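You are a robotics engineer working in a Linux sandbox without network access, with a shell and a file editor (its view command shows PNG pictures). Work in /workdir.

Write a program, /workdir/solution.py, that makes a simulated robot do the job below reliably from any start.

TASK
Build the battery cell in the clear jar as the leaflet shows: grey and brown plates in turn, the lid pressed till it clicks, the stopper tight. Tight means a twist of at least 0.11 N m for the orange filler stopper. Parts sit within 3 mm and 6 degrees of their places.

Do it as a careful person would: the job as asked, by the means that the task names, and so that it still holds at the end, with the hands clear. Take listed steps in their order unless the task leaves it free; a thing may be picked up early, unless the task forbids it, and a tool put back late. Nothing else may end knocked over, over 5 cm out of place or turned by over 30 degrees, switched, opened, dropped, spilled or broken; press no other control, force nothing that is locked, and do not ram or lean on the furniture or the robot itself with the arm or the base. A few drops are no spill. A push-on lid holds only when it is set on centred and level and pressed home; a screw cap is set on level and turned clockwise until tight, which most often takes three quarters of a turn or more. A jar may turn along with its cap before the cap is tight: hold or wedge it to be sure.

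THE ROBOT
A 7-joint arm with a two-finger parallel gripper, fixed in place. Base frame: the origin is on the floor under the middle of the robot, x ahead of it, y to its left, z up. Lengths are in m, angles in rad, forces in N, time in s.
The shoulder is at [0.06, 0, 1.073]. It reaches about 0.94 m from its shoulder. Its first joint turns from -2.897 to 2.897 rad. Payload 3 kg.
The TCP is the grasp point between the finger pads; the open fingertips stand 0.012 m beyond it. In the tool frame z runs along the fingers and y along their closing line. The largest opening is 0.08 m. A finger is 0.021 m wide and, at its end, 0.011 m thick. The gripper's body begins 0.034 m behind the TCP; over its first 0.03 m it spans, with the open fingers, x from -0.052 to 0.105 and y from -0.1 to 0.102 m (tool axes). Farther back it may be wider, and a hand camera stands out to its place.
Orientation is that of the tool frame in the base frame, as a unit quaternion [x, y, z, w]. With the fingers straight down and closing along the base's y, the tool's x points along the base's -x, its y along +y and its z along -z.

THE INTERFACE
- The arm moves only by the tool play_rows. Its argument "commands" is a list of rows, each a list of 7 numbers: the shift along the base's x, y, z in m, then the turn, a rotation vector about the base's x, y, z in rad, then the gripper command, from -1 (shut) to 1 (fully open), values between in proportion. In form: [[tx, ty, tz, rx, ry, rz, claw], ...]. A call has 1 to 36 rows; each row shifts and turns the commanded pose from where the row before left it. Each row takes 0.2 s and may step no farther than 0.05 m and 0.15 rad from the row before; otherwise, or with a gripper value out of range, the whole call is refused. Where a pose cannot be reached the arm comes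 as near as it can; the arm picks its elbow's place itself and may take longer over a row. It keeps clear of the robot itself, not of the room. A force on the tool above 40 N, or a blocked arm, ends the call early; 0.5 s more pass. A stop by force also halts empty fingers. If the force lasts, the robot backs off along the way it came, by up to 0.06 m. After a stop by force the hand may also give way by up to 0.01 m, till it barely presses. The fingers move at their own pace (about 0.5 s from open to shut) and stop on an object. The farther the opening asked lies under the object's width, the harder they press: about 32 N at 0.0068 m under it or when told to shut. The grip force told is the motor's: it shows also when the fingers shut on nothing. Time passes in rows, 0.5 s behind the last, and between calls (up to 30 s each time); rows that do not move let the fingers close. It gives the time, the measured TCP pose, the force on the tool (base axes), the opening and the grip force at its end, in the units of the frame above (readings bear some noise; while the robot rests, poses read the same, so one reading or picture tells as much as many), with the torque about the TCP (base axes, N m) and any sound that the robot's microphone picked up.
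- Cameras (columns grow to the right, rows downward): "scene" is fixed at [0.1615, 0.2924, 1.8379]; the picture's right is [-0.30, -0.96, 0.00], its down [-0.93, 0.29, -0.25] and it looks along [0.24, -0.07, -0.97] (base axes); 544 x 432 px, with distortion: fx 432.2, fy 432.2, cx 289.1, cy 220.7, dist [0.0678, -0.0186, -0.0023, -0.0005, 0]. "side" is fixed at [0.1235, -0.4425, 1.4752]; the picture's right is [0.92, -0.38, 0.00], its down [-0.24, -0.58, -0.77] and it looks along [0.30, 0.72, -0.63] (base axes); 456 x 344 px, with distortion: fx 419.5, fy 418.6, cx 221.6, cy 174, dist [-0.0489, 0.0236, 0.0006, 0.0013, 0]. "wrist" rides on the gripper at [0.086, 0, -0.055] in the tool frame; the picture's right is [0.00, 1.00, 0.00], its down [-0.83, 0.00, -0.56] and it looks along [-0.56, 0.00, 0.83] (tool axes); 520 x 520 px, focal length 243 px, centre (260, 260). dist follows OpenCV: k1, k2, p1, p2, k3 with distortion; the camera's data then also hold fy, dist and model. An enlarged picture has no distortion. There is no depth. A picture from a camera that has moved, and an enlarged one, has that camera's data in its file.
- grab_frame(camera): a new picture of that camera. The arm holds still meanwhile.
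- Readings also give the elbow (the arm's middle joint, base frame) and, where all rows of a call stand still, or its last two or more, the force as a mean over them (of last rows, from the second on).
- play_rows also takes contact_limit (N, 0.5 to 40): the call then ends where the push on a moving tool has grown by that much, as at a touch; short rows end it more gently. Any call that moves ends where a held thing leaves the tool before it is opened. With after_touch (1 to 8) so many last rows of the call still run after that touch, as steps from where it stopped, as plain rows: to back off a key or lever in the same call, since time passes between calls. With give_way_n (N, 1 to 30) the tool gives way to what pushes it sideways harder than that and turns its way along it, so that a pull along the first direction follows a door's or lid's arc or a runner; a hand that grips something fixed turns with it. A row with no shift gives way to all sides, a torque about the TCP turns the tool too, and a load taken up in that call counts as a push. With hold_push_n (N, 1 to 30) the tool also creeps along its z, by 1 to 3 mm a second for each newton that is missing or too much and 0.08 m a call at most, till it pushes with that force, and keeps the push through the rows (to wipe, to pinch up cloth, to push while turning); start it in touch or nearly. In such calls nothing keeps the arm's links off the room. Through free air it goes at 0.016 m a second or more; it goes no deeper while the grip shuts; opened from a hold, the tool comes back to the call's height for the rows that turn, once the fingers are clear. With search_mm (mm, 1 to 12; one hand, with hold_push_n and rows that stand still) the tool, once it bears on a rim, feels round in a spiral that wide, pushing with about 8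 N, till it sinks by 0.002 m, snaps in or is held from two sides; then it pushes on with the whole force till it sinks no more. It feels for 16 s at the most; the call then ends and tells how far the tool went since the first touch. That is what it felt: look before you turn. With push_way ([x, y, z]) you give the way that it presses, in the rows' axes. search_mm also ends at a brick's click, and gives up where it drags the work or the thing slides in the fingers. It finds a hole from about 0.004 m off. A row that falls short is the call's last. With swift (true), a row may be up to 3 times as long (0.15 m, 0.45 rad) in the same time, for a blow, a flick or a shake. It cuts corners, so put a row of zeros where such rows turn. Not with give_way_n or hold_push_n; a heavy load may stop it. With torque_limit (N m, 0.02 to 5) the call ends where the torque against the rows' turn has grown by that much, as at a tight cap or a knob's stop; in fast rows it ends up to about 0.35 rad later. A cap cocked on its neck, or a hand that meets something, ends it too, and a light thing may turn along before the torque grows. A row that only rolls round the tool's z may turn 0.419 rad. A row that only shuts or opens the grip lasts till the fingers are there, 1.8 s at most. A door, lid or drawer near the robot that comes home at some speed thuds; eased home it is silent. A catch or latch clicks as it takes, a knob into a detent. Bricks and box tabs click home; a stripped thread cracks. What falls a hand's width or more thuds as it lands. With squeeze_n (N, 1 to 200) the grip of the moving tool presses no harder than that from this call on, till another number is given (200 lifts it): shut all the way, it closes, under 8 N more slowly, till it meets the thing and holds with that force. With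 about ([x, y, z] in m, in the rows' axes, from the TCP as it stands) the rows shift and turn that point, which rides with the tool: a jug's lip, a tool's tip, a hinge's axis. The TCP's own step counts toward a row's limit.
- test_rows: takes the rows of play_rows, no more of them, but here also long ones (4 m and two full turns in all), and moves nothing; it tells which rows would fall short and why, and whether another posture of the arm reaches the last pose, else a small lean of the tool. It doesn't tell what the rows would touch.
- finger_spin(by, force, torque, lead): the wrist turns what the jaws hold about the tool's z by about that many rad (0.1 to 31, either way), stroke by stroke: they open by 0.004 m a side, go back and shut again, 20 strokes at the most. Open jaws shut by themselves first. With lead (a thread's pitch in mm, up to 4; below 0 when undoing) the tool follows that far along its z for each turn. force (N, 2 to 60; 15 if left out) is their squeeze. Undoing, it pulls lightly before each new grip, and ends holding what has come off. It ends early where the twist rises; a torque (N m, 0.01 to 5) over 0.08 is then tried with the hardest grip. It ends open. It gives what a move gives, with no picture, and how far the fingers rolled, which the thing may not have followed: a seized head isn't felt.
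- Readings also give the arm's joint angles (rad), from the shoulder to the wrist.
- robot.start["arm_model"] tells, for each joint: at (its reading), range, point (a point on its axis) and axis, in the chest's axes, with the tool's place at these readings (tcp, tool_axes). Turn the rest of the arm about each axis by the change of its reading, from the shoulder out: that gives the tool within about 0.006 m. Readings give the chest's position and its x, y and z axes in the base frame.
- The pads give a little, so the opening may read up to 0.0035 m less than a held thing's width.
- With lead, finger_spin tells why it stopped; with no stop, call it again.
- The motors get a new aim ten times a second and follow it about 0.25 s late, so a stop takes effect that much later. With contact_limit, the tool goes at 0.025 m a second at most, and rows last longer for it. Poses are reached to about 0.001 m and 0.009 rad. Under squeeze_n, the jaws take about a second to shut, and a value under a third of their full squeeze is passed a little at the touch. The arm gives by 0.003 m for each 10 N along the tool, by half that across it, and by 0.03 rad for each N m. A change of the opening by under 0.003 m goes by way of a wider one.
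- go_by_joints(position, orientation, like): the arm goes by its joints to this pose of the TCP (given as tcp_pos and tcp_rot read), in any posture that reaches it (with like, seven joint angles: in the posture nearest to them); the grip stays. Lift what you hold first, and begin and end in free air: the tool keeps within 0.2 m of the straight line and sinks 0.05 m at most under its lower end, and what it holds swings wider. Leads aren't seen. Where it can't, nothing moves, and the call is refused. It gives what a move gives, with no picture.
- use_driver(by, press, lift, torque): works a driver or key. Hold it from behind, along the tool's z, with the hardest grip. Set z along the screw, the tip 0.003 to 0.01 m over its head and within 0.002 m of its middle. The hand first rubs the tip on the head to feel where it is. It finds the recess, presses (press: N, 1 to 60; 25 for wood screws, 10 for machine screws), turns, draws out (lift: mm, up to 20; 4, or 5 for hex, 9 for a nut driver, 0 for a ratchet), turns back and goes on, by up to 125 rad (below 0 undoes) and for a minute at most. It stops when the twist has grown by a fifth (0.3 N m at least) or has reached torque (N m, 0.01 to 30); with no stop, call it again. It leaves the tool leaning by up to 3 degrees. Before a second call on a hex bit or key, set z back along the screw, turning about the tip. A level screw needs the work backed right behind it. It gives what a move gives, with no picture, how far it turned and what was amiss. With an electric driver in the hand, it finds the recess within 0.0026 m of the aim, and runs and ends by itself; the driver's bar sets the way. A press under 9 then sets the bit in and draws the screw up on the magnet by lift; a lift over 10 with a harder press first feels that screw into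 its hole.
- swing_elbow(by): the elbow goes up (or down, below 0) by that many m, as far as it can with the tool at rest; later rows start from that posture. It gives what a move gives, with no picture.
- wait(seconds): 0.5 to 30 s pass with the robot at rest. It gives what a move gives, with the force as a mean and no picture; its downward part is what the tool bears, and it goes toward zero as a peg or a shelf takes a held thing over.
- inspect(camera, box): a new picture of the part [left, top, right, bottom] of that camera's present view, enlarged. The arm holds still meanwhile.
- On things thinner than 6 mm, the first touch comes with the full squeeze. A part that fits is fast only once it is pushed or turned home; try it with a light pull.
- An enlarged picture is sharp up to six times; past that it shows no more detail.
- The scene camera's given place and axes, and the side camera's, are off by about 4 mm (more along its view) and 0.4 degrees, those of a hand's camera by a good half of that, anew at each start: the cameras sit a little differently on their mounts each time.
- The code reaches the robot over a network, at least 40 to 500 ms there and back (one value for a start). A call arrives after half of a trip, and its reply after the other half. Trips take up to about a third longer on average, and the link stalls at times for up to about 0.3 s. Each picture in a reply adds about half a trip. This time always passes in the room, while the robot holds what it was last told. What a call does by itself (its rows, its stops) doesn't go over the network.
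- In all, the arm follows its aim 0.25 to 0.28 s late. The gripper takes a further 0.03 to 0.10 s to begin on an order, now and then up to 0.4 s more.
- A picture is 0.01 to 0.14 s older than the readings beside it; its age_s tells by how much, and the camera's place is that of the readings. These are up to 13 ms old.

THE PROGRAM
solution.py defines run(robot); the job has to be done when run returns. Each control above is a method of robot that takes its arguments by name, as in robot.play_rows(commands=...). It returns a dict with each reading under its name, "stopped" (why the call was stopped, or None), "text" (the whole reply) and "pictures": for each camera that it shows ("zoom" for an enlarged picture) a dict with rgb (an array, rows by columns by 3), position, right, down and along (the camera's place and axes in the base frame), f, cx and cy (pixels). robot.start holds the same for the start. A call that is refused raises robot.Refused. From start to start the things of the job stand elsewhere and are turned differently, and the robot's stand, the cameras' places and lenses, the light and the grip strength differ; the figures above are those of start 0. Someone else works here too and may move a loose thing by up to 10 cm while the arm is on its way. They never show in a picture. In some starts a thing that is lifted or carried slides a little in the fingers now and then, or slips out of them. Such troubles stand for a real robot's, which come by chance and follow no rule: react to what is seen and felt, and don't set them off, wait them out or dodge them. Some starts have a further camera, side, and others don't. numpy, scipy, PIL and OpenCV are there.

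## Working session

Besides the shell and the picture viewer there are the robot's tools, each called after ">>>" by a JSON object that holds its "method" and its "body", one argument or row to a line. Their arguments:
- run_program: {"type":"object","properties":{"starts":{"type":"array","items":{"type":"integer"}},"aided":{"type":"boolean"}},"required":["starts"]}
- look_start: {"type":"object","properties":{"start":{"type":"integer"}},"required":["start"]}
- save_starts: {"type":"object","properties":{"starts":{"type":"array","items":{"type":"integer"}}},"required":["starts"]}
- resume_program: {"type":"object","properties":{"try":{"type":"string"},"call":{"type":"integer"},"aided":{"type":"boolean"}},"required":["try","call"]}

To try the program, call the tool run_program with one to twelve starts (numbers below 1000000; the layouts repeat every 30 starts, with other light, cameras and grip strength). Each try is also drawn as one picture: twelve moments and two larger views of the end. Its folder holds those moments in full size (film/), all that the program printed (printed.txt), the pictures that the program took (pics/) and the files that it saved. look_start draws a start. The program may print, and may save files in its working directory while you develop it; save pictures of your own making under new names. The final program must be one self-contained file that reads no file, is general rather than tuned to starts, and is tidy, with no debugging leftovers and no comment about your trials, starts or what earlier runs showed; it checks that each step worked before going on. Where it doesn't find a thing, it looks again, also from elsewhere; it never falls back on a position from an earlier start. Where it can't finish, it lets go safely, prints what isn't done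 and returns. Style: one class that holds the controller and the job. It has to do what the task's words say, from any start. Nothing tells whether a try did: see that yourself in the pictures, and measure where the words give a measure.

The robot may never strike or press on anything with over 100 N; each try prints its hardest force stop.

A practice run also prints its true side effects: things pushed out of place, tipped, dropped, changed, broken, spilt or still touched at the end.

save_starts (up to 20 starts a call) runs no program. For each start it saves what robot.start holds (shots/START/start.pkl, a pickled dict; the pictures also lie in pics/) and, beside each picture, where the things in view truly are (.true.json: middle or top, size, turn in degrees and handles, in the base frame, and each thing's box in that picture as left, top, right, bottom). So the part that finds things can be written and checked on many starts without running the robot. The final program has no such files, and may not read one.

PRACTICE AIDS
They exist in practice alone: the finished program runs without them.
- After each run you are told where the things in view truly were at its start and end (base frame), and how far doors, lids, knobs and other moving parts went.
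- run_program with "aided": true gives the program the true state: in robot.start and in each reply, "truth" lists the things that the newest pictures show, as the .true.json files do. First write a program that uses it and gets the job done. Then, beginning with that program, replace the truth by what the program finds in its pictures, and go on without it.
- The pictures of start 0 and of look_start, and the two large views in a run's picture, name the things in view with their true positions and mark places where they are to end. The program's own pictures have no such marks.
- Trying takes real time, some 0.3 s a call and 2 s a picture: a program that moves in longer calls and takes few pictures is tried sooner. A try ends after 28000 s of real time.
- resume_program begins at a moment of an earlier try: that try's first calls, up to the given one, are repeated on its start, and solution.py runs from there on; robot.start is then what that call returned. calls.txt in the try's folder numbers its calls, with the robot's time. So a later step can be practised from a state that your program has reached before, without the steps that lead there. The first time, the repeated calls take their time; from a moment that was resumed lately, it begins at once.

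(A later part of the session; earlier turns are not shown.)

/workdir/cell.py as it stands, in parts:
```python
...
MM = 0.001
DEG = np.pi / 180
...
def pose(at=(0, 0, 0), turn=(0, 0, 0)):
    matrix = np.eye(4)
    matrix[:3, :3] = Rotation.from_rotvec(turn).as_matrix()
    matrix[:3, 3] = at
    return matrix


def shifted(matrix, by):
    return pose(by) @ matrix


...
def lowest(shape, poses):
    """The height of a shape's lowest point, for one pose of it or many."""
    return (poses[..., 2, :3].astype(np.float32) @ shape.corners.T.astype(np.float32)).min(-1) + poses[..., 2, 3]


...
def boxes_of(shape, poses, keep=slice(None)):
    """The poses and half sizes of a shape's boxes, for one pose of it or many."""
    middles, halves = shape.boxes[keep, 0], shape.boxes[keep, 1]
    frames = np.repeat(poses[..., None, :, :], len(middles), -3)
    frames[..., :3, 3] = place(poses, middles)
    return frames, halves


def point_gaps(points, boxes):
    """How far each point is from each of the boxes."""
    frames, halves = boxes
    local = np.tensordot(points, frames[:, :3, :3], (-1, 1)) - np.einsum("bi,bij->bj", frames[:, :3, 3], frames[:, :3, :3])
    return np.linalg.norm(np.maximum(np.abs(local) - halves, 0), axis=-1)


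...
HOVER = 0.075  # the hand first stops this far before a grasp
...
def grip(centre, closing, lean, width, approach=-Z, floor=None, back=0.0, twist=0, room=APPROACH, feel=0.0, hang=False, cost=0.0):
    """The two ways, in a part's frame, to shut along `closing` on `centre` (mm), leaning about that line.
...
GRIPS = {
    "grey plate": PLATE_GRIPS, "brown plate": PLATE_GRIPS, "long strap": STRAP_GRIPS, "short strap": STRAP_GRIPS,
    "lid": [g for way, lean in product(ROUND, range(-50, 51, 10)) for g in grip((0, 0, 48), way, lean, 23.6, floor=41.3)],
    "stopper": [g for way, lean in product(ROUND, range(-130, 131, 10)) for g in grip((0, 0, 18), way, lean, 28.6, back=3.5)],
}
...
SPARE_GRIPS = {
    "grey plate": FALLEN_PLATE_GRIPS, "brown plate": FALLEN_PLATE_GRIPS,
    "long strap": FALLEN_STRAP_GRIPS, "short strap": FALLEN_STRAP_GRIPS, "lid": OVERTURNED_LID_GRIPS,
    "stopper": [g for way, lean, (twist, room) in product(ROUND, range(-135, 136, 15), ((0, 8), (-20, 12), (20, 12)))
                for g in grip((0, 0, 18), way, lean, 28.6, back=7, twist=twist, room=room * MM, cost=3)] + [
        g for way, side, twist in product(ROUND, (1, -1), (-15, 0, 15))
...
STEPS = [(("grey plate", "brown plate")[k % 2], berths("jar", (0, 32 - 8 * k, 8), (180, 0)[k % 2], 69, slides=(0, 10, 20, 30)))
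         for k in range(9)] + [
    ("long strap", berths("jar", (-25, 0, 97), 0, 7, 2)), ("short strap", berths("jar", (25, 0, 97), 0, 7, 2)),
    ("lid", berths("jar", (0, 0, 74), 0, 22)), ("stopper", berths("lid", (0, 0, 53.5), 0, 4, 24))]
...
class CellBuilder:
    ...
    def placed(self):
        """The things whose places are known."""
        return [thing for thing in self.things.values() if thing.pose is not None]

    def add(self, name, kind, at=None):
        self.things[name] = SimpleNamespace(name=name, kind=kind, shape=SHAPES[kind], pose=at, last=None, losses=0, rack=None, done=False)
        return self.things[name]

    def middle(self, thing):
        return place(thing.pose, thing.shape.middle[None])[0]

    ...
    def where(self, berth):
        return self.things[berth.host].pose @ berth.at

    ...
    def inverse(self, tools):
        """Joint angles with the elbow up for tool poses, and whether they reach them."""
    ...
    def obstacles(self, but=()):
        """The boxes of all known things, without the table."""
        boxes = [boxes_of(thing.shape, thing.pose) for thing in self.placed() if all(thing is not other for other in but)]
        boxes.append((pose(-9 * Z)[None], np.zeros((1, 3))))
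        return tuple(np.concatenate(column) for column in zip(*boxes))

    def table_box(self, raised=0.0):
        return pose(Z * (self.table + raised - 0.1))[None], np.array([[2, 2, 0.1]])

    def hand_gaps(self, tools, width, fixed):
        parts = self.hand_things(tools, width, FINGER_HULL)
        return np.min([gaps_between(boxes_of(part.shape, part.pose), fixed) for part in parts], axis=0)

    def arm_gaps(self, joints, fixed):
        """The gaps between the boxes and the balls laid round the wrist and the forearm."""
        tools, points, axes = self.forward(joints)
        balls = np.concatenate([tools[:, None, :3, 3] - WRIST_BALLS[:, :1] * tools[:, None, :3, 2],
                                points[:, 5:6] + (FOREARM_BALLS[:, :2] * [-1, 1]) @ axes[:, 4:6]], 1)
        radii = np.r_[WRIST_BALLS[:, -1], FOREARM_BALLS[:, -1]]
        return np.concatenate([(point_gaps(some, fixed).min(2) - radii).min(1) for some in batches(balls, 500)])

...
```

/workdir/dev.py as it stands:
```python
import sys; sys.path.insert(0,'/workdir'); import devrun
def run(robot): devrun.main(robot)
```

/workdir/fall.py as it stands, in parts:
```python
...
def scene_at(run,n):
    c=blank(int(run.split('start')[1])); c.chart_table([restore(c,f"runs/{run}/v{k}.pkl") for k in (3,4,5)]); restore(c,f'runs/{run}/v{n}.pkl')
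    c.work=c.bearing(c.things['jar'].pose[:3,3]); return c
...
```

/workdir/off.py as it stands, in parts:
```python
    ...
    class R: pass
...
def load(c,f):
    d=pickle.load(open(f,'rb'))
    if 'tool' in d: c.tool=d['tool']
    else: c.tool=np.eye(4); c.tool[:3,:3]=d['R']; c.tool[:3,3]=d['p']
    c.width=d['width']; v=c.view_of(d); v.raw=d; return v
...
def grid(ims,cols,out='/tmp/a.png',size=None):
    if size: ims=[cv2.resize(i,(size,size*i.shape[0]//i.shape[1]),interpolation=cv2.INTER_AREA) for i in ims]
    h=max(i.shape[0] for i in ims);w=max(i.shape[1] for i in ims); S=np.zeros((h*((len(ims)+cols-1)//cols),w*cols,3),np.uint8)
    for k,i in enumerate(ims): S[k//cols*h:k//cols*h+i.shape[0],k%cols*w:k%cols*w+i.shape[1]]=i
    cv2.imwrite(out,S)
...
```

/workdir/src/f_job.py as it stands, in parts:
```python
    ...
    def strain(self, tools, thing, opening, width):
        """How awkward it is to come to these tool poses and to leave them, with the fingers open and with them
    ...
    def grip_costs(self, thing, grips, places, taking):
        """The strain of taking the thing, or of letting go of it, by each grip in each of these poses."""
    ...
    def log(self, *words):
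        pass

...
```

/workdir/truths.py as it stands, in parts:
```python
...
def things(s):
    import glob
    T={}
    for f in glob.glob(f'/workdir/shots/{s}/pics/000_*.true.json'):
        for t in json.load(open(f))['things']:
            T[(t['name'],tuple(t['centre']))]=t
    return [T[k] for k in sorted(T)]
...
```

```bash
cd /workdir; awk '$1>=236 && $1<=420' runs/044_start22/calls.txt | awk '{printf "%s:%s:%s ", $1,$2,substr($4,1,4)}'; echo; ls runs/044_start22/pics | grep png | awk -F_ '$1>236' | tr '\n' ' '
```

```text
236:473.4:insp 237:476.6:play 238:476.7:insp 239:489.2:play 240:489.4:insp 241:493.1:play 242:493.2:insp 243:496.3:play 244:496.4:insp 245:505.1:play 246:510.0:play 247:510.1:grab 248:513.3:play 249:513.4:grab 250:516.5:play 251:516.6:grab 252:529.3:play 253:529.5:insp 254:533.2:play 255:533.3:insp 256:536.4:play 257:536.6:insp 258:548.5:play 259:548.7:insp 260:552.4:play 261:552.5:insp 262:555.7:play 263:555.8:insp 264:564.0:play 265:568.9:play 266:569.1:grab 267:572.2:play 268:572.3:grab 269:575.4:play 270:575.5:grab 271:588.2:play 272:588.3:insp 273:592.1:play 274:592.2:insp 275:595.3:play 276:595.4:insp 277:608.4:play 278:608.5:insp 279:612.3:play 280:612.4:insp 281:615.5:play 282:615.6:insp 283:625.0:play 284:627.9:play 285:631.5:play 286:632.5:play 287:639.2:play 288:646.2:play 289:648.0:play 290:649.0:play 291:650.0:play 292:655.2:play 293:655.3:grab 294:658.4:play 295:658.5:grab 296:661.6:play 297:661.8:grab 298:670.5:swin 299:675.5:play 300:675.6:insp 301:679.8:play 302:679.9:insp 303:682.3:play 304:682.4:insp 305:694.3:play 306:694.4:insp 307:698.6:play 308:698.7:insp 309:701.0:play 310:701.2:insp 311:710.1:play 312:716.3:play 313:720.1:play 314:721.6:play 315:726.2:play 316:728.1:play 317:729.1:play 318:730.1:play 319:731.5:swin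 320:738.2:play 321:742.2:play 322:742.3:grab 323:745.5:play 324:745.6:grab 325:748.7:play 326:748.8:grab 327:761.8:play 328:761.9:insp 329:765.3:play 330:765.4:insp 331:768.5:play 332:768.6:insp 333:780.8:play 334:780.9:insp 335:784.3:play 336:784.4:insp 337:787.6:play 338:787.7:insp 339:796.6:play 340:803.1:play 341:806.9:play 342:808.4:play 343:812.5:play 344:814.3:play 345:815.3:play 346:816.6:swin 347:823.3:play 348:827.5:play 349:827.6:grab 350:830.8:play 351:830.9:grab 352:834.0:play 353:834.1:grab 354:847.2:play 355:847.4:insp 356:850.5:play 357:850.6:insp 358:854.0:play 359:854.1:insp 360:865.9:play 361:866.0:insp 362:869.2:play 363:869.3:insp 364:872.6:play 365:872.7:insp 366:889.6:play 367:889.7:insp 368:892.7:play 369:892.8:insp 370:895.4:play 371:896.4:play 372:897.9:play 373:898.0:insp 374:909.0:play 375:910.1:play 376:913.2:play 377:915.6:play 378:916.6:play 379:918.0:play 380:918.9:play 381:923.6:play 382:923.7:grab 383:926.9:play 384:927.0:grab 385:928.1:swin 386:931.1:play 387:931.2:grab 388:939.8:swin 389:944.7:play 390:944.8:insp 391:945.8:swin 392:948.9:play 393:949.0:insp 394:950.0:swin 395:953.0:play 396:953.1:insp 397:964.5:play 398:964.6:insp 399:965.6:swin 400:968.7:play 401:968.8:insp 402:969.8:swin 403:972.9:play 404:973.0:insp 405:987.6:play 406:987.7:insp 407:990.6:play 408:990.7:insp 409:993.2:play 410:994.2:play 411:995.7:play 412:995.8:insp 413:1006.9:play 414:1008.5:play 415:1008.6:insp 416:1010.4:play 417:1012.0:play 418:1014.2:play 419:1015.2:play 420:1016.9:play 
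241_zoom.png 243_zoom.png 250_zoom.png 252_zoom.png 254_zoom.png 256_zoom.png 261_wrist.png 263_wrist.png 265_wrist.png 268_zoom.png 270_zoom.png 272_zoom.png 274_zoom.png 276_zoom.png 279_zoom.png 282_wrist.png 284_wrist.png 286_wrist.png 289_zoom.png 291_zoom.png 293_zoom.png 295_zoom.png 297_zoom.png 299_zoom.png 303_wrist.png 305_wrist.png 307_wrist.png 309_zoom.png 311_zoom.png 314_zoom.png 316_zoom.png 318_zoom.png 320_zoom.png 332_wrist.png 334_wrist.png 337_wrist.png 340_zoom.png 342_zoom.png 344_zoom.png 346_zoom.png 349_zoom.png 351_zoom.png 364_wrist.png 366_wrist.png 368_wrist.png 370_zoom.png 372_zoom.png 374_zoom.png 377_zoom.png 379_zoom.png 381_zoom.png 393_wrist.png 395_wrist.png 397_wrist.png 399_zoom.png 401_zoom.png 403_zoom.png 405_zoom.png 408_zoom.png 410_zoom.png 412_zoom.png 414_zoom.png 418_zoom.png 428_wrist.png 430_wrist.png 433_wrist.png 436_zoom.png 439_zoom.png 442_zoom.png 445_zoom.png 448_zoom.png 451_zoom.png 453_zoom.png 455_zoom.png 459_zoom.png 462_zoom.png 469_zoom.png 480_zoom.png 492_zoom.png 
```

```bash
cd /workdir; cat > /tmp/t.py <<'E'
from off import *
ims=[]
for n in ['252_zoom','254_zoom','256_zoom','295_zoom','316_zoom','346_zoom','377_zoom','408_zoom','410_zoom','412_zoom','414_zoom','418_zoom']:
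    im=cv2.imread(f'runs/044_start22/pics/{n}.png'); im=cv2.resize(im,(390,390)); cv2.putText(im,n,(5,22),0,.7,(0,255,255),2); ims.append(im)
grid(ims,4)
E
python3 - < /tmp/t.py; ls runs/044_start22/pics/*.json | head -3; python3 -c "
import json;print(json.load(open('runs/044_start22/pics/252_zoom.json')))"
```

```text
runs/044_start22/pics/000_scene.json
runs/044_start22/pics/000_side.json
runs/044_start22/pics/000_wrist.json
{'position': [0.1565, 0.5197, 0.9361], 'right': [-0.2342, 0.9722, -0.0013], 'down': [0.8032, 0.1941, 0.563], 'along': [0.5476, 0.1309, -0.8264], 'f': 1028.9, 'cx': 262.1, 'cy': 249.4, 'age_s': 0.129}
```

View /tmp/a.png

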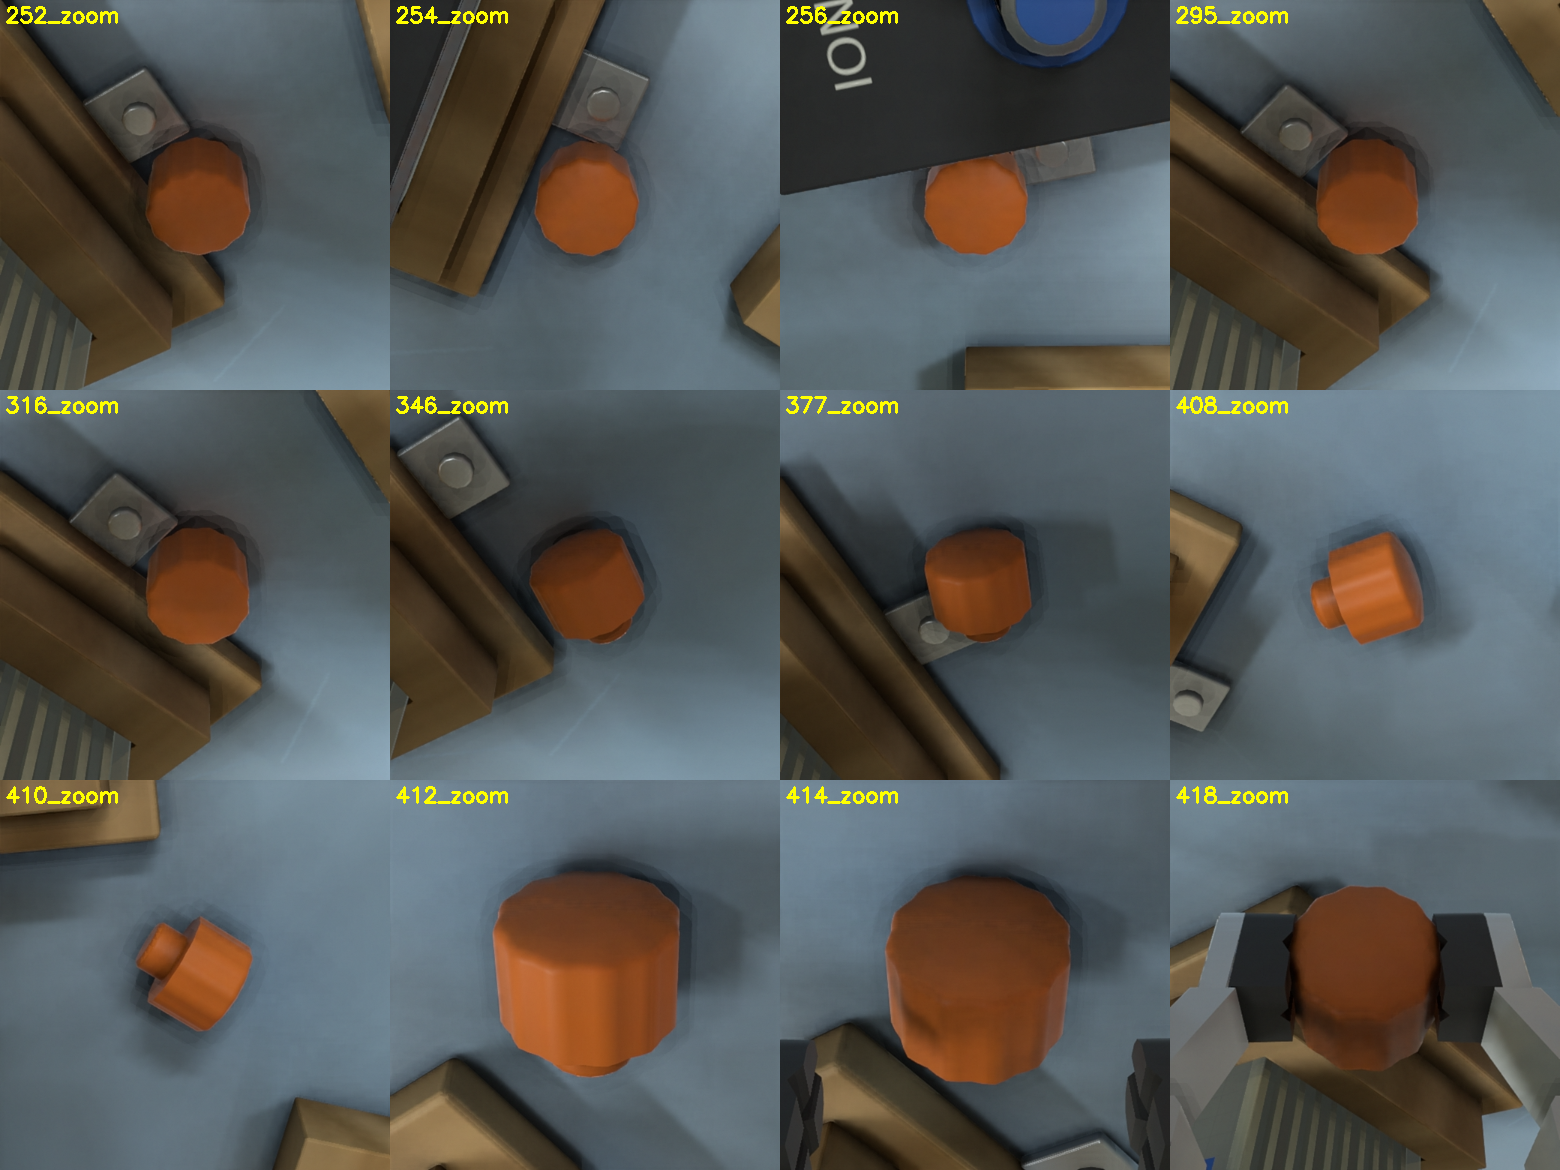

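>>> {"method": "save_starts", "body": {
  "starts": [22]
}}

```text
shots/22: start.pkl, pics/000_scene.true.json, pics/000_wrist.true.json, pics/000_side.true.json
```

```bash
cd /workdir; cat truths.py | head -40; cp dev.py solution.py
```

```text
import json,pickle,numpy as np
def things(s):
    import glob
    T={}
    for f in glob.glob(f'/workdir/shots/{s}/pics/000_*.true.json'):
        for t in json.load(open(f))['things']:
            T[(t['name'],tuple(t['centre']))]=t
    return [T[k] for k in sorted(T)]
if __name__=='__main__':
  names=set()
  for s in range(20):
    T=things(s)
    names|={t['name'] for t in T}
    j=([t for t in T if 'jar' in t['name']] or [dict(centre=[0,0,0],yaw=0)])[0]
    a=np.radians(j['yaw']);R=np.array([[np.cos(a),np.sin(a)],[-np.sin(a),np.cos(a)]])
    o=f"{s} jar {j['centre'][:2]} {j['yaw']:.0f} "
    for n in ['grey neg','brown pos','long','short','lid','stopper','rest']:
        L=[t for t in T if n in t['name']]
        if not L: o+=f'| {n} none';continue
        c=np.mean([t['centre'] for t in L],0)
        r=R@(c[:2]-j['centre'][:2])
        o+=f"| {n[:5]}{len(L) if len(L)>1 else ''} {r[0]*100:.0f},{r[1]*100:.0f} r{np.hypot(c[0]-.06,c[1]):.2f} y{(L[0]['yaw']-j['yaw']+180)%360-180:.0f}"+(f" T{L[0]['tilt']}" if L[0]['tilt'] else '')
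    print(o)
  print(names)
```

>>> {"method": "run_program", "body": {
  "starts": [52,82]
}}

```text
start 52: the program ran to its end; ended at 621 s after 280 calls; force stops 0; side effects: none; picture: runs/046_start52/film.png
truly, at the start (base frame, m): grey negative plate middle [0.064, 0.541, 0.794], turned -56.0 degrees; grey negative plate middle [0.097, 0.563, 0.794], turned -56.0 degrees; grey negative plate middle [0.131, 0.586, 0.794], turned -56.0 degrees; grey negative plate middle [0.164, 0.608, 0.794], turned -56.0 degrees; grey negative plate middle [0.197, 0.63, 0.794], turned -56.0 degrees; long post strap middle [0.285, 0.736, 0.758], turned -68.0 degrees; brown positive plate middle [0.432, 0.198, 0.794], turned -57.0 degrees; brown positive plate middle [0.466, 0.22, 0.794], turned -57.0 degrees; brown positive plate middle [0.499, 0.243, 0.794], turned -57.0 degrees; brown positive plate middle [0.532, 0.265, 0.794], turned -57.0 degrees; short post strap middle [0.578, 0.417, 0.758], turned -89.0 degrees; black cell lid middle [0.36, 0.646, 0.767], turned 46.0 degrees; orange filler stopper middle [0.277, 0.549, 0.754], turned -75.0 degrees; grey plate board middle [0.131, 0.586, 0.753], turned -56.0 degrees; clear cell jar middle [0.325, 0.467, 0.792], turned -45.0 degrees
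truly, at the end (base frame, m): grey negative plate middle [0.348, 0.489, 0.808], turned -45.0 degrees; grey negative plate middle [0.336, 0.478, 0.808], turned -45.0 degrees; grey negative plate middle [0.325, 0.467, 0.808], turned -45.0 degrees; grey negative plate middle [0.314, 0.456, 0.808], turned -45.0 degrees; grey negative plate middle [0.302, 0.445, 0.808], turned -45.0 degrees; long post strap middle [0.308, 0.484, 0.867], turned -46.0 degrees; brown positive plate middle [0.342, 0.484, 0.808], turned -45.0 degrees; brown positive plate middle [0.33, 0.473, 0.808], turned -45.0 degrees; brown positive plate middle [0.319, 0.462, 0.808], turned -45.0 degrees; brown positive plate middle [0.307, 0.45, 0.808], turned -45.0 degrees; short post strap middle [0.342, 0.449, 0.867], turned -46.0 degrees; black cell lid middle [0.325, 0.467, 0.853], turned -46.0 degrees; orange filler stopper middle [0.325, 0.467, 0.887], turned 111.0 degrees; clear cell jar middle [0.325, 0.467, 0.792], turned -45.0 degrees

start 82: the program ran to its end; ended at 1554 s after 579 calls; force stops 0; side effects: none; picture: runs/046_start82/film.png
truly, at the start (base frame, m): grey negative plate middle [0.064, 0.541, 0.794], turned -56.0 degrees; grey negative plate middle [0.097, 0.563, 0.794], turned -56.0 degrees; grey negative plate middle [0.131, 0.586, 0.794], turned -56.0 degrees; grey negative plate middle [0.164, 0.608, 0.794], turned -56.0 degrees; grey negative plate middle [0.197, 0.63, 0.794], turned -56.0 degrees; long post strap middle [0.285, 0.736, 0.758], turned -68.0 degrees; brown positive plate middle [0.432, 0.198, 0.794], turned -57.0 degrees; brown positive plate middle [0.466, 0.22, 0.794], turned -57.0 degrees; brown positive plate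 middle [0.499, 0.243, 0.794], turned -57.0 degrees; brown positive plate middle [0.532, 0.265, 0.794], turned -57.0 degrees; short post strap middle [0.578, 0.417, 0.758], turned -89.0 degrees; black cell lid middle [0.36, 0.646, 0.767], turned 46.0 degrees; orange filler stopper middle [0.277, 0.549, 0.754], turned -75.0 degrees; clear cell jar middle [0.325, 0.467, 0.792], turned -45.0 degrees; vent rest middle [0.484, 0.513, 0.748], turned -45.0 degrees; brown plate board middle [0.482, 0.232, 0.753], turned -57.0 degrees
truly, at the end (base frame, m): grey negative plate middle [0.348, 0.49, 0.808], turned -45.0 degrees; grey negative plate middle [0.337, 0.478, 0.808], turned -46.0 degrees; grey negative plate middle [0.325, 0.467, 0.808], turned -45.0 degrees; grey negative plate middle [0.313, 0.456, 0.808], turned -45.0 degrees; grey negative plate middle [0.302, 0.445, 0.808], turned -45.0 degrees; long post strap middle [0.308, 0.485, 0.867], turned -45.0 degrees; brown positive plate middle [0.342, 0.484, 0.808], turned -45.0 degrees; brown positive plate middle [0.331, 0.473, 0.808], turned -45.0 degrees; brown positive plate middle [0.319, 0.461, 0.808], turned -45.0 degrees; brown positive plate middle [0.308, 0.45, 0.808], turned -45.0 degrees; short post strap middle [0.343, 0.449, 0.867], turned -46.0 degrees; black cell lid middle [0.325, 0.466, 0.854], turned -45.0 degrees; orange filler stopper middle [0.325, 0.466, 0.887], turned 17.0 degrees; clear cell jar middle [0.325, 0.466, 0.792], turned -45.0 degrees
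```

```bash
cd /workdir; for s in 52 82; do echo == $s; grep -v "  cand\|find " runs/046_start$s/log.txt | grep -i "stopper\|hemmed\|drag\|STOPPED\|HEARD" | cut -c1-170 | uniq | head -70; done
```

```text
== 52
[17|89] hemmed inf inf
[22|125] hemmed inf inf
[27|153] hemmed inf inf
[32|181] hemmed inf inf
[37|209] hemmed inf inf
[42|237] hemmed inf inf
[47|266] hemmed inf inf
[52|293] hemmed inf inf
[57|322] hemmed inf inf
[62|348] hemmed inf inf
[67|374] hemmed inf inf
[73|400] hemmed inf inf
[77|432] HEARD snap
Trying again, as the stopper can't be taken as it lies.
[90|511] plan stopper 11.43 (0.0286, array([ 0.1, -0.5, -0.9]), 'lid')
[91|527] confirm stopper 0.59 0.91 [-0.1  0.6  1.1 -0.9 -0.1 -2.1]
[92|530] confirm stopper 0.53 0.86 [-0.2  0.4  0.5  1.   1.2  0. ]
[92|535] grip stopper 0.0275 [ 0.4  0.2 -0.6 -0.1 -0.  -0.3]
[93|537] held stopper [0.61, 0.54] 0.71 [ 0.5  0.1  0.1 -0.5  0.1 -0. ]
[93|537] plan stopper 2.73 (0.0275, array([ 0.1, -0.5, -0.9]), 'lid')
[94|546] held stopper [0.58, 0.5] 0.7 [-0.6 -0.2  0.2  0.  -0.8  0. ]
[94|552] lower stopper 3 -0.8 [ 0.3  0.  -1.2] snap
[95|554] confirm stopper 0.47 0.84 [-0.7  0.8 -0.5  1.6  0.6 -0.8]
[95|554] seated stopper [ 0.1 -0.5 -0.5  1.8  0.5 -0.8]
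[95|614] STOPPED the twist at the wrist rose to the torque asked for
[96|617] confirm stopper 0.8 0.97 [-0.7 -0.3 -5.5 -1.5 -0.1  0.2]
[96|617] seated stopper [-0.6 -0.5 -6.   0.3  0.5 -0.6]
== 82
[17|90] hemmed inf inf
[22|131] hemmed inf inf
[27|160] hemmed inf inf
[32|189] hemmed inf inf
[37|221] hemmed inf inf
[42|251] hemmed inf inf
[47|281] hemmed inf inf
[52|311] hemmed inf inf
[59|347] hemmed inf inf
[64|376] hemmed inf inf
[69|404] hemmed inf inf
[74|434] hemmed inf inf
[78|463] HEARD snap
Trying again, as the stopper can't be taken as it lies.
[109|670] drag stopper [274.5 557.2 784.2] [-116.7  -89.    -0. ] [ 0.2 -0.7 -0.7]
[109|696] dragged [155.8 469.8 782.5] [ 0.6  0.2 -0.4]
Trying again, as the stopper can't be taken as it lies.
[118|751] drag stopper [271.4 554.4 788.4] [-113.6  -86.2   -0. ] [ 0.2 -0.7 -0.7]
[118|778] dragged [157.7 467.6 786.4] [-0.2  0.  -0.2]
Trying again, as the stopper can't be taken as it lies.
[127|838] drag stopper [228.9 512.1 783.9] [-73.3 -54.6  -0. ] [ 0.4  0.2 -0.9]
[127|861] dragged [154.9 457.1 784.7] [ 0.2 -0.3 -0.3]
Trying again, as the stopper can't be taken as it lies.
[136|926] drag stopper [228.8 512.2 783.9] [-73.2 -54.7  -0. ] [ 0.4  0.2 -0.9]
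[136|949] dragged [155.8 457.8 783.8] [-0.2  0.3  0.3]
Trying again, as the stopper can't be taken as it lies.
[145|1015] drag stopper [228.8 512.1 784.2] [-73.2 -54.6  -0. ] [ 0.4  0.2 -0.9]
[145|1039] HEARD pop
[145|1039] dragged [154.8 458.1 781.6] [-0.1  0.7  0.3]
Trying again, as the stopper can't be taken as it lies.
[154|1101] drag stopper [228.9 512.1 784. ] [-73.3 -54.7  -0. ] [ 0.4  0.2 -0.9]
[154|1125] dragged [153.6 459.3 782.2] [ 0.1 -0.8  0.2]
Trying again, as the stopper can't be taken as it lies.
[163|1186] drag stopper [228.7 512.1 783.9] [-73.1 -54.7  -0. ] [ 0.4  0.2 -0.9]
[163|1210] dragged [155.7 457.7 786.2] [ 0.  -0.1 -0.1]
Trying again, as the stopper can't be taken as it lies.
[172|1269] drag stopper [228.8 512.  783.9] [-73.2 -54.6  -0. ] [ 0.4  0.2 -0.9]
[172|1293] dragged [154.3 457.9 780. ] [-0.7 -0.6  0.4]
Trying again, as the stopper can't be taken as it lies.
[181|1354] plan stopper 56.9 (0.0283, array([-0.3, -1. ,  0. ]), 'base')
[182|1368] confirm stopper 0.62 0.95 [-0.1 -0.  -0.1  0.6 -0.4 -0.9]
[183|1371] confirm stopper 0.71 0.93 [ 0.2 -0.   1.   0.4 -0.4  0.2]
[183|1377] grip stopper 0.028 [-1.  -0.3  0.7 -0.  -0.1 -0. ]
[184|1378] held stopper [0.64, 0.58] 0.83 [ 0.3  0.5  0.   0.4  0.1 -0.3]
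[184|1378] plan stopper 46.98 (0.028, array([-0.3, -1. , -0. ]), 'base')
[185|1391] held stopper [0.58, 0.5] 0.79 [-0.1 -0.1  0.1 -0.   0.2 -0. ]
[185|1397] lower stopper 3 -0.1 [0.3 0.  0.5] snappop
[186|1400] confirm stopper 0.61 0.88 [ 0.1  0.  -1.1 -0.7 -0.3 -1.1]
[189|1414] plan stopper 14.85 (0.0286, array([ 0. , -0.9, -0.5]), 'lid')
[190|1432] confirm stopper 0.65 0.88 [ 0.5  0.2  0.9 -0.1 -0.1  0.3]
[191|1435] confirm stopper 0.46 0.77 [-0.2 -0.2  0.5  0.8 -0.2  0.1]
[191|1441] grip stopper 0.0272 [-0.4 -0.6 -0.5 -0.1 -0.1 -0.1]
[192|1442] held stopper [0.54, 0.41] 0.74 [ 0.1  0.3  0.4  0.  -0.2  0.2]
[192|1442] plan stopper 9.85 (0.0272, array([-0. , -0.9, -0.5]), 'lid')
[193|1456] held stopper [0.39, 0.19] 0.68 [-0.1  0.  -0.  -0.1  0.  -0. ]
[194|1456] held stopper [0.45, 0.3, 0.29, 0.09, -0.02, 0.11] 0.67 [-0.3 -0.1  0.1 -0.  -0.3  0. ]
[194|1464] lower stopper 3 0.1 [-0.6 -0.5  0.3] snappop
[195|1467] confirm stopper 0.57 0.77 [-1.4  1.2  1.3  4.6  2.4 -0. ]
[195|1467] seated stopper [-0.1 -0.4  1.3  5.   2.2 -0.3]
[195|1483] HEARD snap
[196|1547] STOPPED the twist at the wrist rose to the torque asked for
[197|1550] confirm stopper 0.76 0.97 [-0.1 -0.8 -7.1 -3.7 -0.3  1. ]
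[197|1550] seated stopper [-0.9 -0.  -5.7  1.4  2.1  0.5]
```

```bash
cd /workdir; cat > /tmp/t.py <<'E'
from fall import *
def explore(c,label):
    t=c.things['stopper']; J=np.linalg.inv(c.things['jar'].pose)
    print(label,'stopper in jar',(J@t.pose)[:3,3]*1000,'up',t.pose[2,:3])
    W=[np.array([np.cos(a),np.sin(a),0]) for a in np.arange(0,180,5)*DEG]
    for back in (7,11,14):
        G=[g for way,lean in product(W,range(-60,61,5)) for g in grip((0,0,18),way,lean,28.6,back=back,room=8*MM)]
        tools=np.array([t.pose@g.take for g in G]); op=G[0].opening
        gaps={o.name:np.min([c.hand_gaps(tools@pose(-Z*b),op,boxes_of(o.shape,o.pose)) for b in (0,.02,.045)],0) for o in c.placed() if o is not t and np.linalg.norm(c.middle(o)-c.middle(t))<.3}
        gaps['table']=c.hand_gaps(tools,op,c.table_box())
        m=np.min(list(gaps.values()),0); cost=c.strain(tools,t,op,G[0].width)
        print(' back',back,'feasible',np.isfinite(cost).sum(),round(cost.min(),1))
        for k in np.argsort(-m)[:3]:
            T=J@tools[k]; print('   ',round(m[k]*1e3,1),round(cost[k],1),'x',T[:3,0],'z',T[:3,2],{n:round(g[k]*1e3,1) for n,g in gaps.items() if g[k]<m[k]+.004})
for run,ns in (('046_start82',(17,64,82)),):
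    for n in ns: explore(scene_at(run,n),f'{run} {n}')
E
python3 - < /tmp/t.py | sed 's/np.float64//g'
```

```text
046_start82 17 stopper in jar [-90.75  22.94 -11.75] up [0. 0. 1.]
 back 7 feasible 0 inf
    2.9 inf x [-0.9   0.28 -0.34] z [ 0.33 -0.1  -0.94] {'grey rack': (4.8), 'base': (2.9), 'jar': (3.9), 'lid': (5.7)}
    2.4 inf x [-0.92  0.2  -0.34] z [ 0.33 -0.07 -0.94] {'grey rack': (4.8), 'base': (4.2), 'jar': (5.2), 'grey plate 1': (2.4), 'lid': (6.3)}
    2.0 inf x [-0.87  0.36 -0.34] z [ 0.32 -0.13 -0.94] {'grey rack': (4.8), 'base': (2.0), 'jar': (3.0), 'grey plate 2': (4.8), 'lid': (5.9)}
 back 11 feasible 0 inf
    4.2 inf x [-0.9   0.28 -0.34] z [ 0.33 -0.1  -0.94] {'base': (4.2), 'jar': (5.2), 'grey plate 3': (7.2), 'lid': (5.7)}
    3.2 inf x [-0.87  0.36 -0.34] z [ 0.32 -0.13 -0.94] {'base': (3.2), 'jar': (4.2), 'grey plate 2': (4.8), 'grey plate 3': (6.0), 'lid': (5.9)}
    2.4 inf x [-0.92  0.2  -0.34] z [ 0.33 -0.07 -0.94] {'base': (5.6), 'grey plate 1': (2.4), 'lid': (6.3)}
 back 14 feasible 10 2.3
    5.2 inf x [-0.9   0.28 -0.34] z [ 0.33 -0.1  -0.94] {'base': (5.2), 'jar': (6.2), 'grey plate 3': (7.2), 'lid': (5.7)}
    4.2 inf x [-0.87  0.36 -0.34] z [ 0.32 -0.13 -0.94] {'base': (4.2), 'jar': (5.2), 'grey plate 2': (4.8), 'grey plate 3': (6.0), 'lid': (5.9)}
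    2.8 2.4 x [0.94 0.21 0.26] z [ 0.25  0.06 -0.97] {'base': (2.8), 'jar': (2.8), 'grey plate 1': (3.3)}
046_start82 64 stopper in jar [-91.9   24.63 -12.57] up [-0.  0.  1.]
 back 7 feasible 1 3.9
    4.2 inf x [-0.97 -0.02 -0.26] z [ 0.26  0.01 -0.97] {'base': (4.2), 'jar': (5.2)}
    4.0 inf x [-0.91  0.23 -0.34] z [ 0.33 -0.08 -0.94] {'grey rack': (4.0), 'base': (4.4), 'jar': (6.0), 'lid': (4.7)}
    4.0 inf x [-0.93  0.14 -0.34] z [ 0.34 -0.05 -0.94] {'grey rack': (4.0), 'base': (5.2), 'jar': (7.7), 'lid': (5.9)}
 back 11 feasible 27 3.2
    7.7 inf x [-0.94  0.06 -0.34] z [ 0.34 -0.02 -0.94] {'grey rack': (7.7), 'base': (9.9), 'jar': (11.0), 'lid': (8.7)}
    7.7 inf x [-0.94 -0.02 -0.34] z [ 0.34  0.01 -0.94] {'grey rack': (7.7), 'base': (10.6), 'lid': (10.5)}
    7.7 inf x [-0.93 -0.1  -0.34] z [ 0.34  0.04 -0.94] {'grey rack': (7.7), 'base': (8.9), 'jar': (9.9), 'lid': (10.5)}
 back 14 feasible 38 2.7
    10.5 inf x [-0.94 -0.02 -0.34] z [ 0.34  0.01 -0.94] {'grey rack': (10.5), 'base': (11.9), 'jar': (12.9), 'lid': (10.8)}
    9.9 inf x [-0.93 -0.1  -0.34] z [ 0.34  0.04 -0.94] {'grey rack': (10.5), 'base': (9.9), 'jar': (10.9), 'lid': (13.3)}
    8.7 inf x [-0.94  0.06 -0.34] z [ 0.34 -0.02 -0.94] {'grey rack': (10.5), 'base': (10.9), 'jar': (12.1), 'lid': (8.7)}
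046_start82 82 stopper in jar [-91.47  24.62 -12.58] up [-0.  0.  1.]
 back 7 feasible 1 5.5
    4.0 inf x [-0.91  0.23 -0.34] z [ 0.33 -0.08 -0.94] {'grey rack': (4.0), 'base': (4.4), 'jar': (5.6), 'lid': (4.6)}
    4.0 inf x [-0.93  0.15 -0.34] z [ 0.34 -0.05 -0.94] {'grey rack': (4.0), 'base': (5.2), 'jar': (7.2), 'lid': (6.1)}
    4.0 inf x [-0.94  0.07 -0.34] z [ 0.34 -0.02 -0.94] {'grey rack': (4.0), 'base': (6.1), 'lid': (7.9)}
 back 11 feasible 5 4.3
    7.7 inf x [-0.94  0.07 -0.34] z [ 0.34 -0.02 -0.94] {'grey rack': (7.7), 'base': (9.9), 'jar': (10.6), 'lid': (7.9)}
    7.7 inf x [-0.94 -0.02 -0.34] z [ 0.34  0.01 -0.94] {'grey rack': (7.7), 'base': (10.6), 'jar': (11.5), 'lid': (8.9)}
    7.0 inf x [-0.93 -0.1  -0.34] z [ 0.34  0.04 -0.94] {'grey rack': (7.7), 'base': (8.9), 'jar': (9.5), 'lid': (7.0)}
 back 14 feasible 16 3.7
    9.5 inf x [-0.94 -0.02 -0.34] z [ 0.34  0.01 -0.94] {'grey rack': (10.5), 'base': (11.9), 'jar': (12.5), 'lid': (9.5)}
    8.5 inf x [-0.94  0.07 -0.34] z [ 0.34 -0.02 -0.94] {'grey rack': (10.5), 'base': (10.9), 'jar': (11.6), 'lid': (8.5)}
    8.5 3.7 x [-0.76  0.42 -0.5 ] z [ 0.44 -0.24 -0.87] {'grey rack': (10.7), 'base': (8.5)}
```

```bash
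cd /workdir; cat > /tmp/t.py <<'E'
from fall import *
c=scene_at('046_start82',82); t=c.things['stopper']; J=np.linalg.inv(c.things['jar'].pose)
W=[np.array([np.cos(a),np.sin(a),0]) for a in np.arange(0,180,5)*DEG]
G=[g for way,lean in product(W,range(-60,61,5)) for g in grip((0,0,18),way,lean,28.6,back=11,room=8*MM)]
tools=np.array([t.pose@g.take for g in G]); op=G[0].opening
others=c.obstacles([t])
m=np.minimum(c.hand_gaps(tools,op,others),c.hand_gaps(tools,op,c.table_box()))
cost=c.strain(tools,t,op,G[0].width)
for k in np.argsort(-m)[:24]:
    T=tools[k]; st=np.array([T,T@pose(-Z*HOVER),shifted(T,Z*HOVER)]); j,r=c.inverse(st)
    print(round(m[k]*1e3,1),round(cost[k],1),(J@T)[:3,0],r,j[0],c.arm_gaps(j,others)*1e3, c.hand_gaps(st[1:2],op,others)*1e3)
print(c.joint_range)
E
python3 - < /tmp/t.py | sed 's/np.float64//g'
```

```text
7.7 inf [-0.94  0.07 -0.34] [False False False] [ 1.88  0.85 -0.64  1.87  0.27  0.78  2.  ] [ 67.44 132.48 117.83] [36.65]
7.7 inf [-0.94 -0.02 -0.34] [False False False] [ 1.81  0.8  -0.56  1.9   0.15  0.73  2.  ] [ 67.54 132.59 117.32] [36.82]
7.0 inf [-0.93 -0.1  -0.34] [False False False] [ 1.75  0.76 -0.49  1.92  0.03  0.68  2.  ] [ 65.42 132.22 116.64] [36.14]
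6.1 inf [-0.93  0.15 -0.34] [False False False] [ 1.94  0.9  -0.72  1.84  0.39  0.84  2.  ] [ 66.92 131.89 118.17] [35.95]
5.7 inf [-0.79  0.44 -0.42] [ True  True False] [ 1.3   0.79 -0.04  1.69 -0.24  1.05 -3.57] [ 70.22 134.68 118.73] [42.09]
5.6 4.3 [-0.76  0.42 -0.5 ] [ True  True  True] [ 1.33  0.84 -0.06  1.6  -0.25  1.17 -3.56] [ 79.43 143.42 122.48] [50.]
4.7 inf [-0.83  0.37 -0.42] [False False False] [ 1.22  0.78  0.06  1.7  -0.36  1.04 -3.57] [ 72.21 136.56 120.2 ] [43.04]
4.6 inf [-0.91  0.23 -0.34] [False False False] [ 2.    0.97 -0.8   1.81  0.51  0.91  2.  ] [ 65.99 130.84 118.33] [35.35]
4.3 4.6 [-0.72  0.48 -0.5 ] [ True  True  True] [ 1.31  0.85 -0.05  1.57 -0.21  1.2  -3.51] [ 77.04 141.13 120.65] [49.]
4.2 inf [-0.97 -0.02 -0.26] [False False False] [ 1.68  0.74 -0.44  1.94  0.11  0.66  2.  ] [ 57.57 121.52 110.43] [30.35]
3.4 inf [-0.89  0.31 -0.34] [False False False] [ 1.07  0.74  0.2   1.79 -0.48  0.94 -3.57] [ 60.87 129.52 117.4 ] [34.82]
3.3 inf [-0.96  0.07 -0.26] [False False False] [ 1.76  0.77 -0.53  1.92  0.23  0.7   2.  ] [ 57.5  122.04 110.83] [30.27]
2.9 5.0 [-0.67  0.54 -0.5 ] [ True  True  True] [ 1.3   0.86 -0.05  1.55 -0.18  1.22 -3.46] [ 74.48 138.7  118.71] [47.22]
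2.6 4.7 [-0.75  0.51 -0.42] [ True  True  True] [ 1.3   0.8  -0.05  1.67 -0.2   1.07 -3.52] [ 68.06 132.67 117.16] [40.98]
2.2 inf [-0.92 -0.18 -0.34] [False False False] [ 1.68  0.73 -0.42  1.95 -0.08  0.64  2.  ] [ 61.45 131.24 115.8 ] [35.53]
1.5 5.4 [-0.62  0.6  -0.5 ] [ True  True  True] [ 1.28  0.87 -0.04  1.53 -0.15  1.25 -3.4 ] [ 71.75 136.12 116.66] [45.32]
1.5 inf [-0.95  0.15 -0.26] [False False False] [ 1.84  0.82 -0.61  1.89  0.35  0.75  2.  ] [ 57.13 122.4  111.1 ] [29.75]
1.4 inf [ 0.55 -0.44  0.71] [ True False  True] [ 1.33  1.07 -0.06  1.19 -0.22  1.62 -0.31] [ 78.95 122.55 128.83] [38.77]
1.2 inf [-0.86  0.38 -0.34] [False False False] [ 1.16  0.74  0.1   1.78 -0.36  0.93 -3.57] [ 62.54 128.07 116.28] [34.35]
1.2 inf [-0.79  0.35 -0.5 ] [False False False] [ 1.27  0.82  0.02  1.62 -0.35  1.15 -3.57] [ 81.64 145.54 124.17] [50.]
0.2 inf [ 0.55 -0.53  0.64] [ True  True  True] [ 1.3   1.01 -0.04  1.29 -0.17  1.51 -0.26] [ 89.69 153.37 122.87] [43.71]
-0.1 inf [ 0.39 -0.66  0.64] [ True  True  True] [ 1.23  1.04 -0.01  1.23 -0.06  1.57 -0.09] [ 79.44 135.32 114.55] [45.74]
-0.1 inf [ 0.45 -0.62  0.64] [ True  True  True] [ 1.25  1.03 -0.02  1.24 -0.1   1.56 -0.15] [ 83.   143.98 117.42] [44.26]
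-0.1 inf [ 0.5  -0.58  0.64] [ True  True  True] [ 1.28  1.02 -0.03  1.26 -0.13  1.54 -0.2 ] [ 86.43 150.18 120.2 ] [43.71]
[[-2.78 -1.65 -2.78  0.7  -2.78 -0.5  -3.57]
 [ 2.78  1.65  2.78  2.96  2.78  3.04  2.  ]]
```

```bash
cd /workdir; cat > /tmp/t.py <<'E'
from off import *
import truths
for s in list(range(20))+[22]:
    T=truths.things(s); st=[t for t in T if 'stopper' in t['name']]; j=[t for t in T if 'jar' in t['name']]
    if st and j:
        a=np.radians(j[0]['yaw']);R=np.array([[np.cos(a),np.sin(a)],[-np.sin(a),np.cos(a)]])
        print(s,(R@(np.array(st[0]['centre'][:2])-j[0]['centre'][:2])*1000).round(),st[0].get('tilt'),round(st[0]['yaw']-j[0]['yaw'])%360,end=' | ')
E
python3 - < /tmp/t.py; ls -d runs/04[23]_* runs/035_* | tr '\n' ' '; ls *.py
```

```text
0 [ 77. 151.] 90 105 | 1 [112.  16.] 0 257 | 2 [200. 245.] 0 89 | 3 [   4. -103.] 0 315 | 4 [ 95. -49.] 0 155 | 5 [-19. 218.] 0 261 | 6 [-125. -108.] 0 258 | 8 [262. 161.] 0 0 | 10 [-63. 114.] 0 325 | 11 [ -0. 141.] 0 272 | 12 [ 19. 108.] 90 356 | 14 [ -88. -121.] 0 354 | 17 [334.  92.] 0 3 | 18 [226. 190.] 0 79 | 19 [  5. 120.] 90 357 | 22 [-92.  24.] 0 330 | runs/035_start125 runs/035_start130 runs/035_start131 runs/035_start132 runs/035_start133 runs/035_start134 runs/035_start136 runs/035_start137 runs/035_start139 runs/035_start153 runs/035_start155 runs/035_start162 runs/042_start158 runs/042_start160 runs/042_start161 runs/042_start164 runs/042_start165 runs/042_start187 runs/042_start189 runs/042_start193 runs/042_start194 runs/042_start199 runs/043_start214 runs/043_start215 runs/043_start216 runs/043_start217 runs/043_start218 runs/043_start219 runs/043_start223 runs/043_start224 runs/043_start225 runs/043_start227 runs/043_start228 runs/043_start229 build.py
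cell.py
dev.py
devrun.py
dims.py
drops.py
ed.py
fall.py
fallback_027.py
final.py
final_044.py
inject_wrapper.py
meas.py
off.py
reg.py
sheet.py
solution.py
sv.py
truths.py
```

```bash
cd /workdir; cat > mc.py <<'E'
"""random stopper spots near the base: which grips exist"""
from fall import *
import time
def stage(c,n):
    """first n steps done"""
    used=set()
    for kind,seats in STEPS[:n]:
        t=sorted([t for t in c.things.values() if t.kind==kind and t.name not in used],key=lambda t:np.linalg.norm(t.start[:3,3]-c.shoulder))[0]
        used.add(t.name); t.pose=c.where(seats[0])
    for t in c.things.values():
        if t.name not in used and t.kind!='stopper': t.pose=t.start
def samples(runs,per,seed=0):
    rng=np.random.default_rng(seed)
    for run in runs:
        n=next(int(m[1])+1 for l in open(f'runs/{run}/log.txt') for m in [re.match(r'\[(\d+)\|\d+\] plan ',l)] if m)
        c=scene_at(run,n); t=c.things['stopper']
        for o in c.things.values(): o.start=o.pose
        k=0
        while k<per:
            stage(c,0)
            xy=rng.uniform(-.115,.115,2); lying=rng.random()<.25
            P=pose(turn=Z*rng.uniform(0,7))@pose(turn=X*np.pi/2*lying)
            P[:3,3]=(c.things['base'].pose@np.r_[xy,0,1])[:3]-P[:3,:3]@t.shape.middle; P[2,3]+=c.table-lowest(t.shape,P)
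            t.pose=P
            if point_gaps(c.middle(t)[None]-[0,0,.01],c.obstacles([t])).min()<.0165: continue
            k+=1; yield run,c,t,xy,lying
def best(c,t,G):
    return (c.grip_costs(t,G,[t.pose],True)[:,0]+[g.cost for g in G]).min()
E
cat > /tmp/t.py <<'E'
from mc import *
runs=sorted(os.path.basename(r) for r in glob.glob('runs/043_*'))[int(os.environ['H'])::2]
W=[np.array([np.cos(a),np.sin(a),0]) for a in np.arange(0,180,7.5)*DEG]
H11=[g for way,lean in product(W,range(-40,41,5)) for g in grip((0,0,18),way,lean,28.6,back=11,room=8*MM,cost=3)]
H14=[g for way,lean in product(W,range(-40,41,5)) for g in grip((0,0,18),way,lean,28.6,back=13.5,room=8*MM,cost=5)]
for run,c,t,xy,lying in samples(runs,12):
    out=[]
    stage(c,12); old=best(c,t,GRIPS['stopper'])
    if old<=5: print(run,(xy*1e3).round(),'L' if lying else 'U','easy',flush=True); continue
    for n in (12,11,9,0):
        stage(c,n); out.append([min(best(c,t,GRIPS['stopper']),best(c,t,SPARE_GRIPS['stopper'])),best(c,t,H11),best(c,t,H14)])
    print(run,(xy*1e3).round(),'L' if lying else 'U',' '.join('/'.join(f'{v:.0f}' for v in o) for o in out),flush=True)
E
export OMP_NUM_THREADS=1 OPENBLAS_NUM_THREADS=1; (H=0 python3 - < /tmp/t.py > /tmp/m0.txt &  sleep 3; H=1 python3 - < /tmp/t.py > /tmp/m1.txt; wait); cat /tmp/m0.txt /tmp/m1.txt | grep -c easy;  cat /tmp/m0.txt /tmp/m1.txt | grep -vc easy; cat /tmp/m0.txt /tmp/m1.txt | grep -v easy | cut -c10- | grep "[UL] \(inf\|[0-9][0-9]\)"
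```

```text
108
36
223 [-112.   -4.] L inf/inf/inf 9/inf/inf 9/inf/inf inf/inf/inf
228 [-96.  36.] U inf/inf/inf inf/inf/inf inf/inf/inf inf/inf/inf
217 [-22.  94.] L inf/inf/inf inf/inf/inf inf/inf/inf inf/inf/inf
217 [-97.  35.] U inf/inf/inf 6/5/7 6/5/7 inf/inf/inf
217 [-101.   52.] L inf/inf/inf inf/inf/inf inf/inf/inf inf/inf/inf
224 [100. -26.] L inf/inf/inf 7/inf/inf 7/inf/inf 7/inf/inf
227 [-96. -41.] U inf/7/8 6/5/7 6/5/7 inf/inf/inf
229 [-111.   15.] L inf/inf/inf inf/inf/inf 6/inf/inf inf/inf/inf
```

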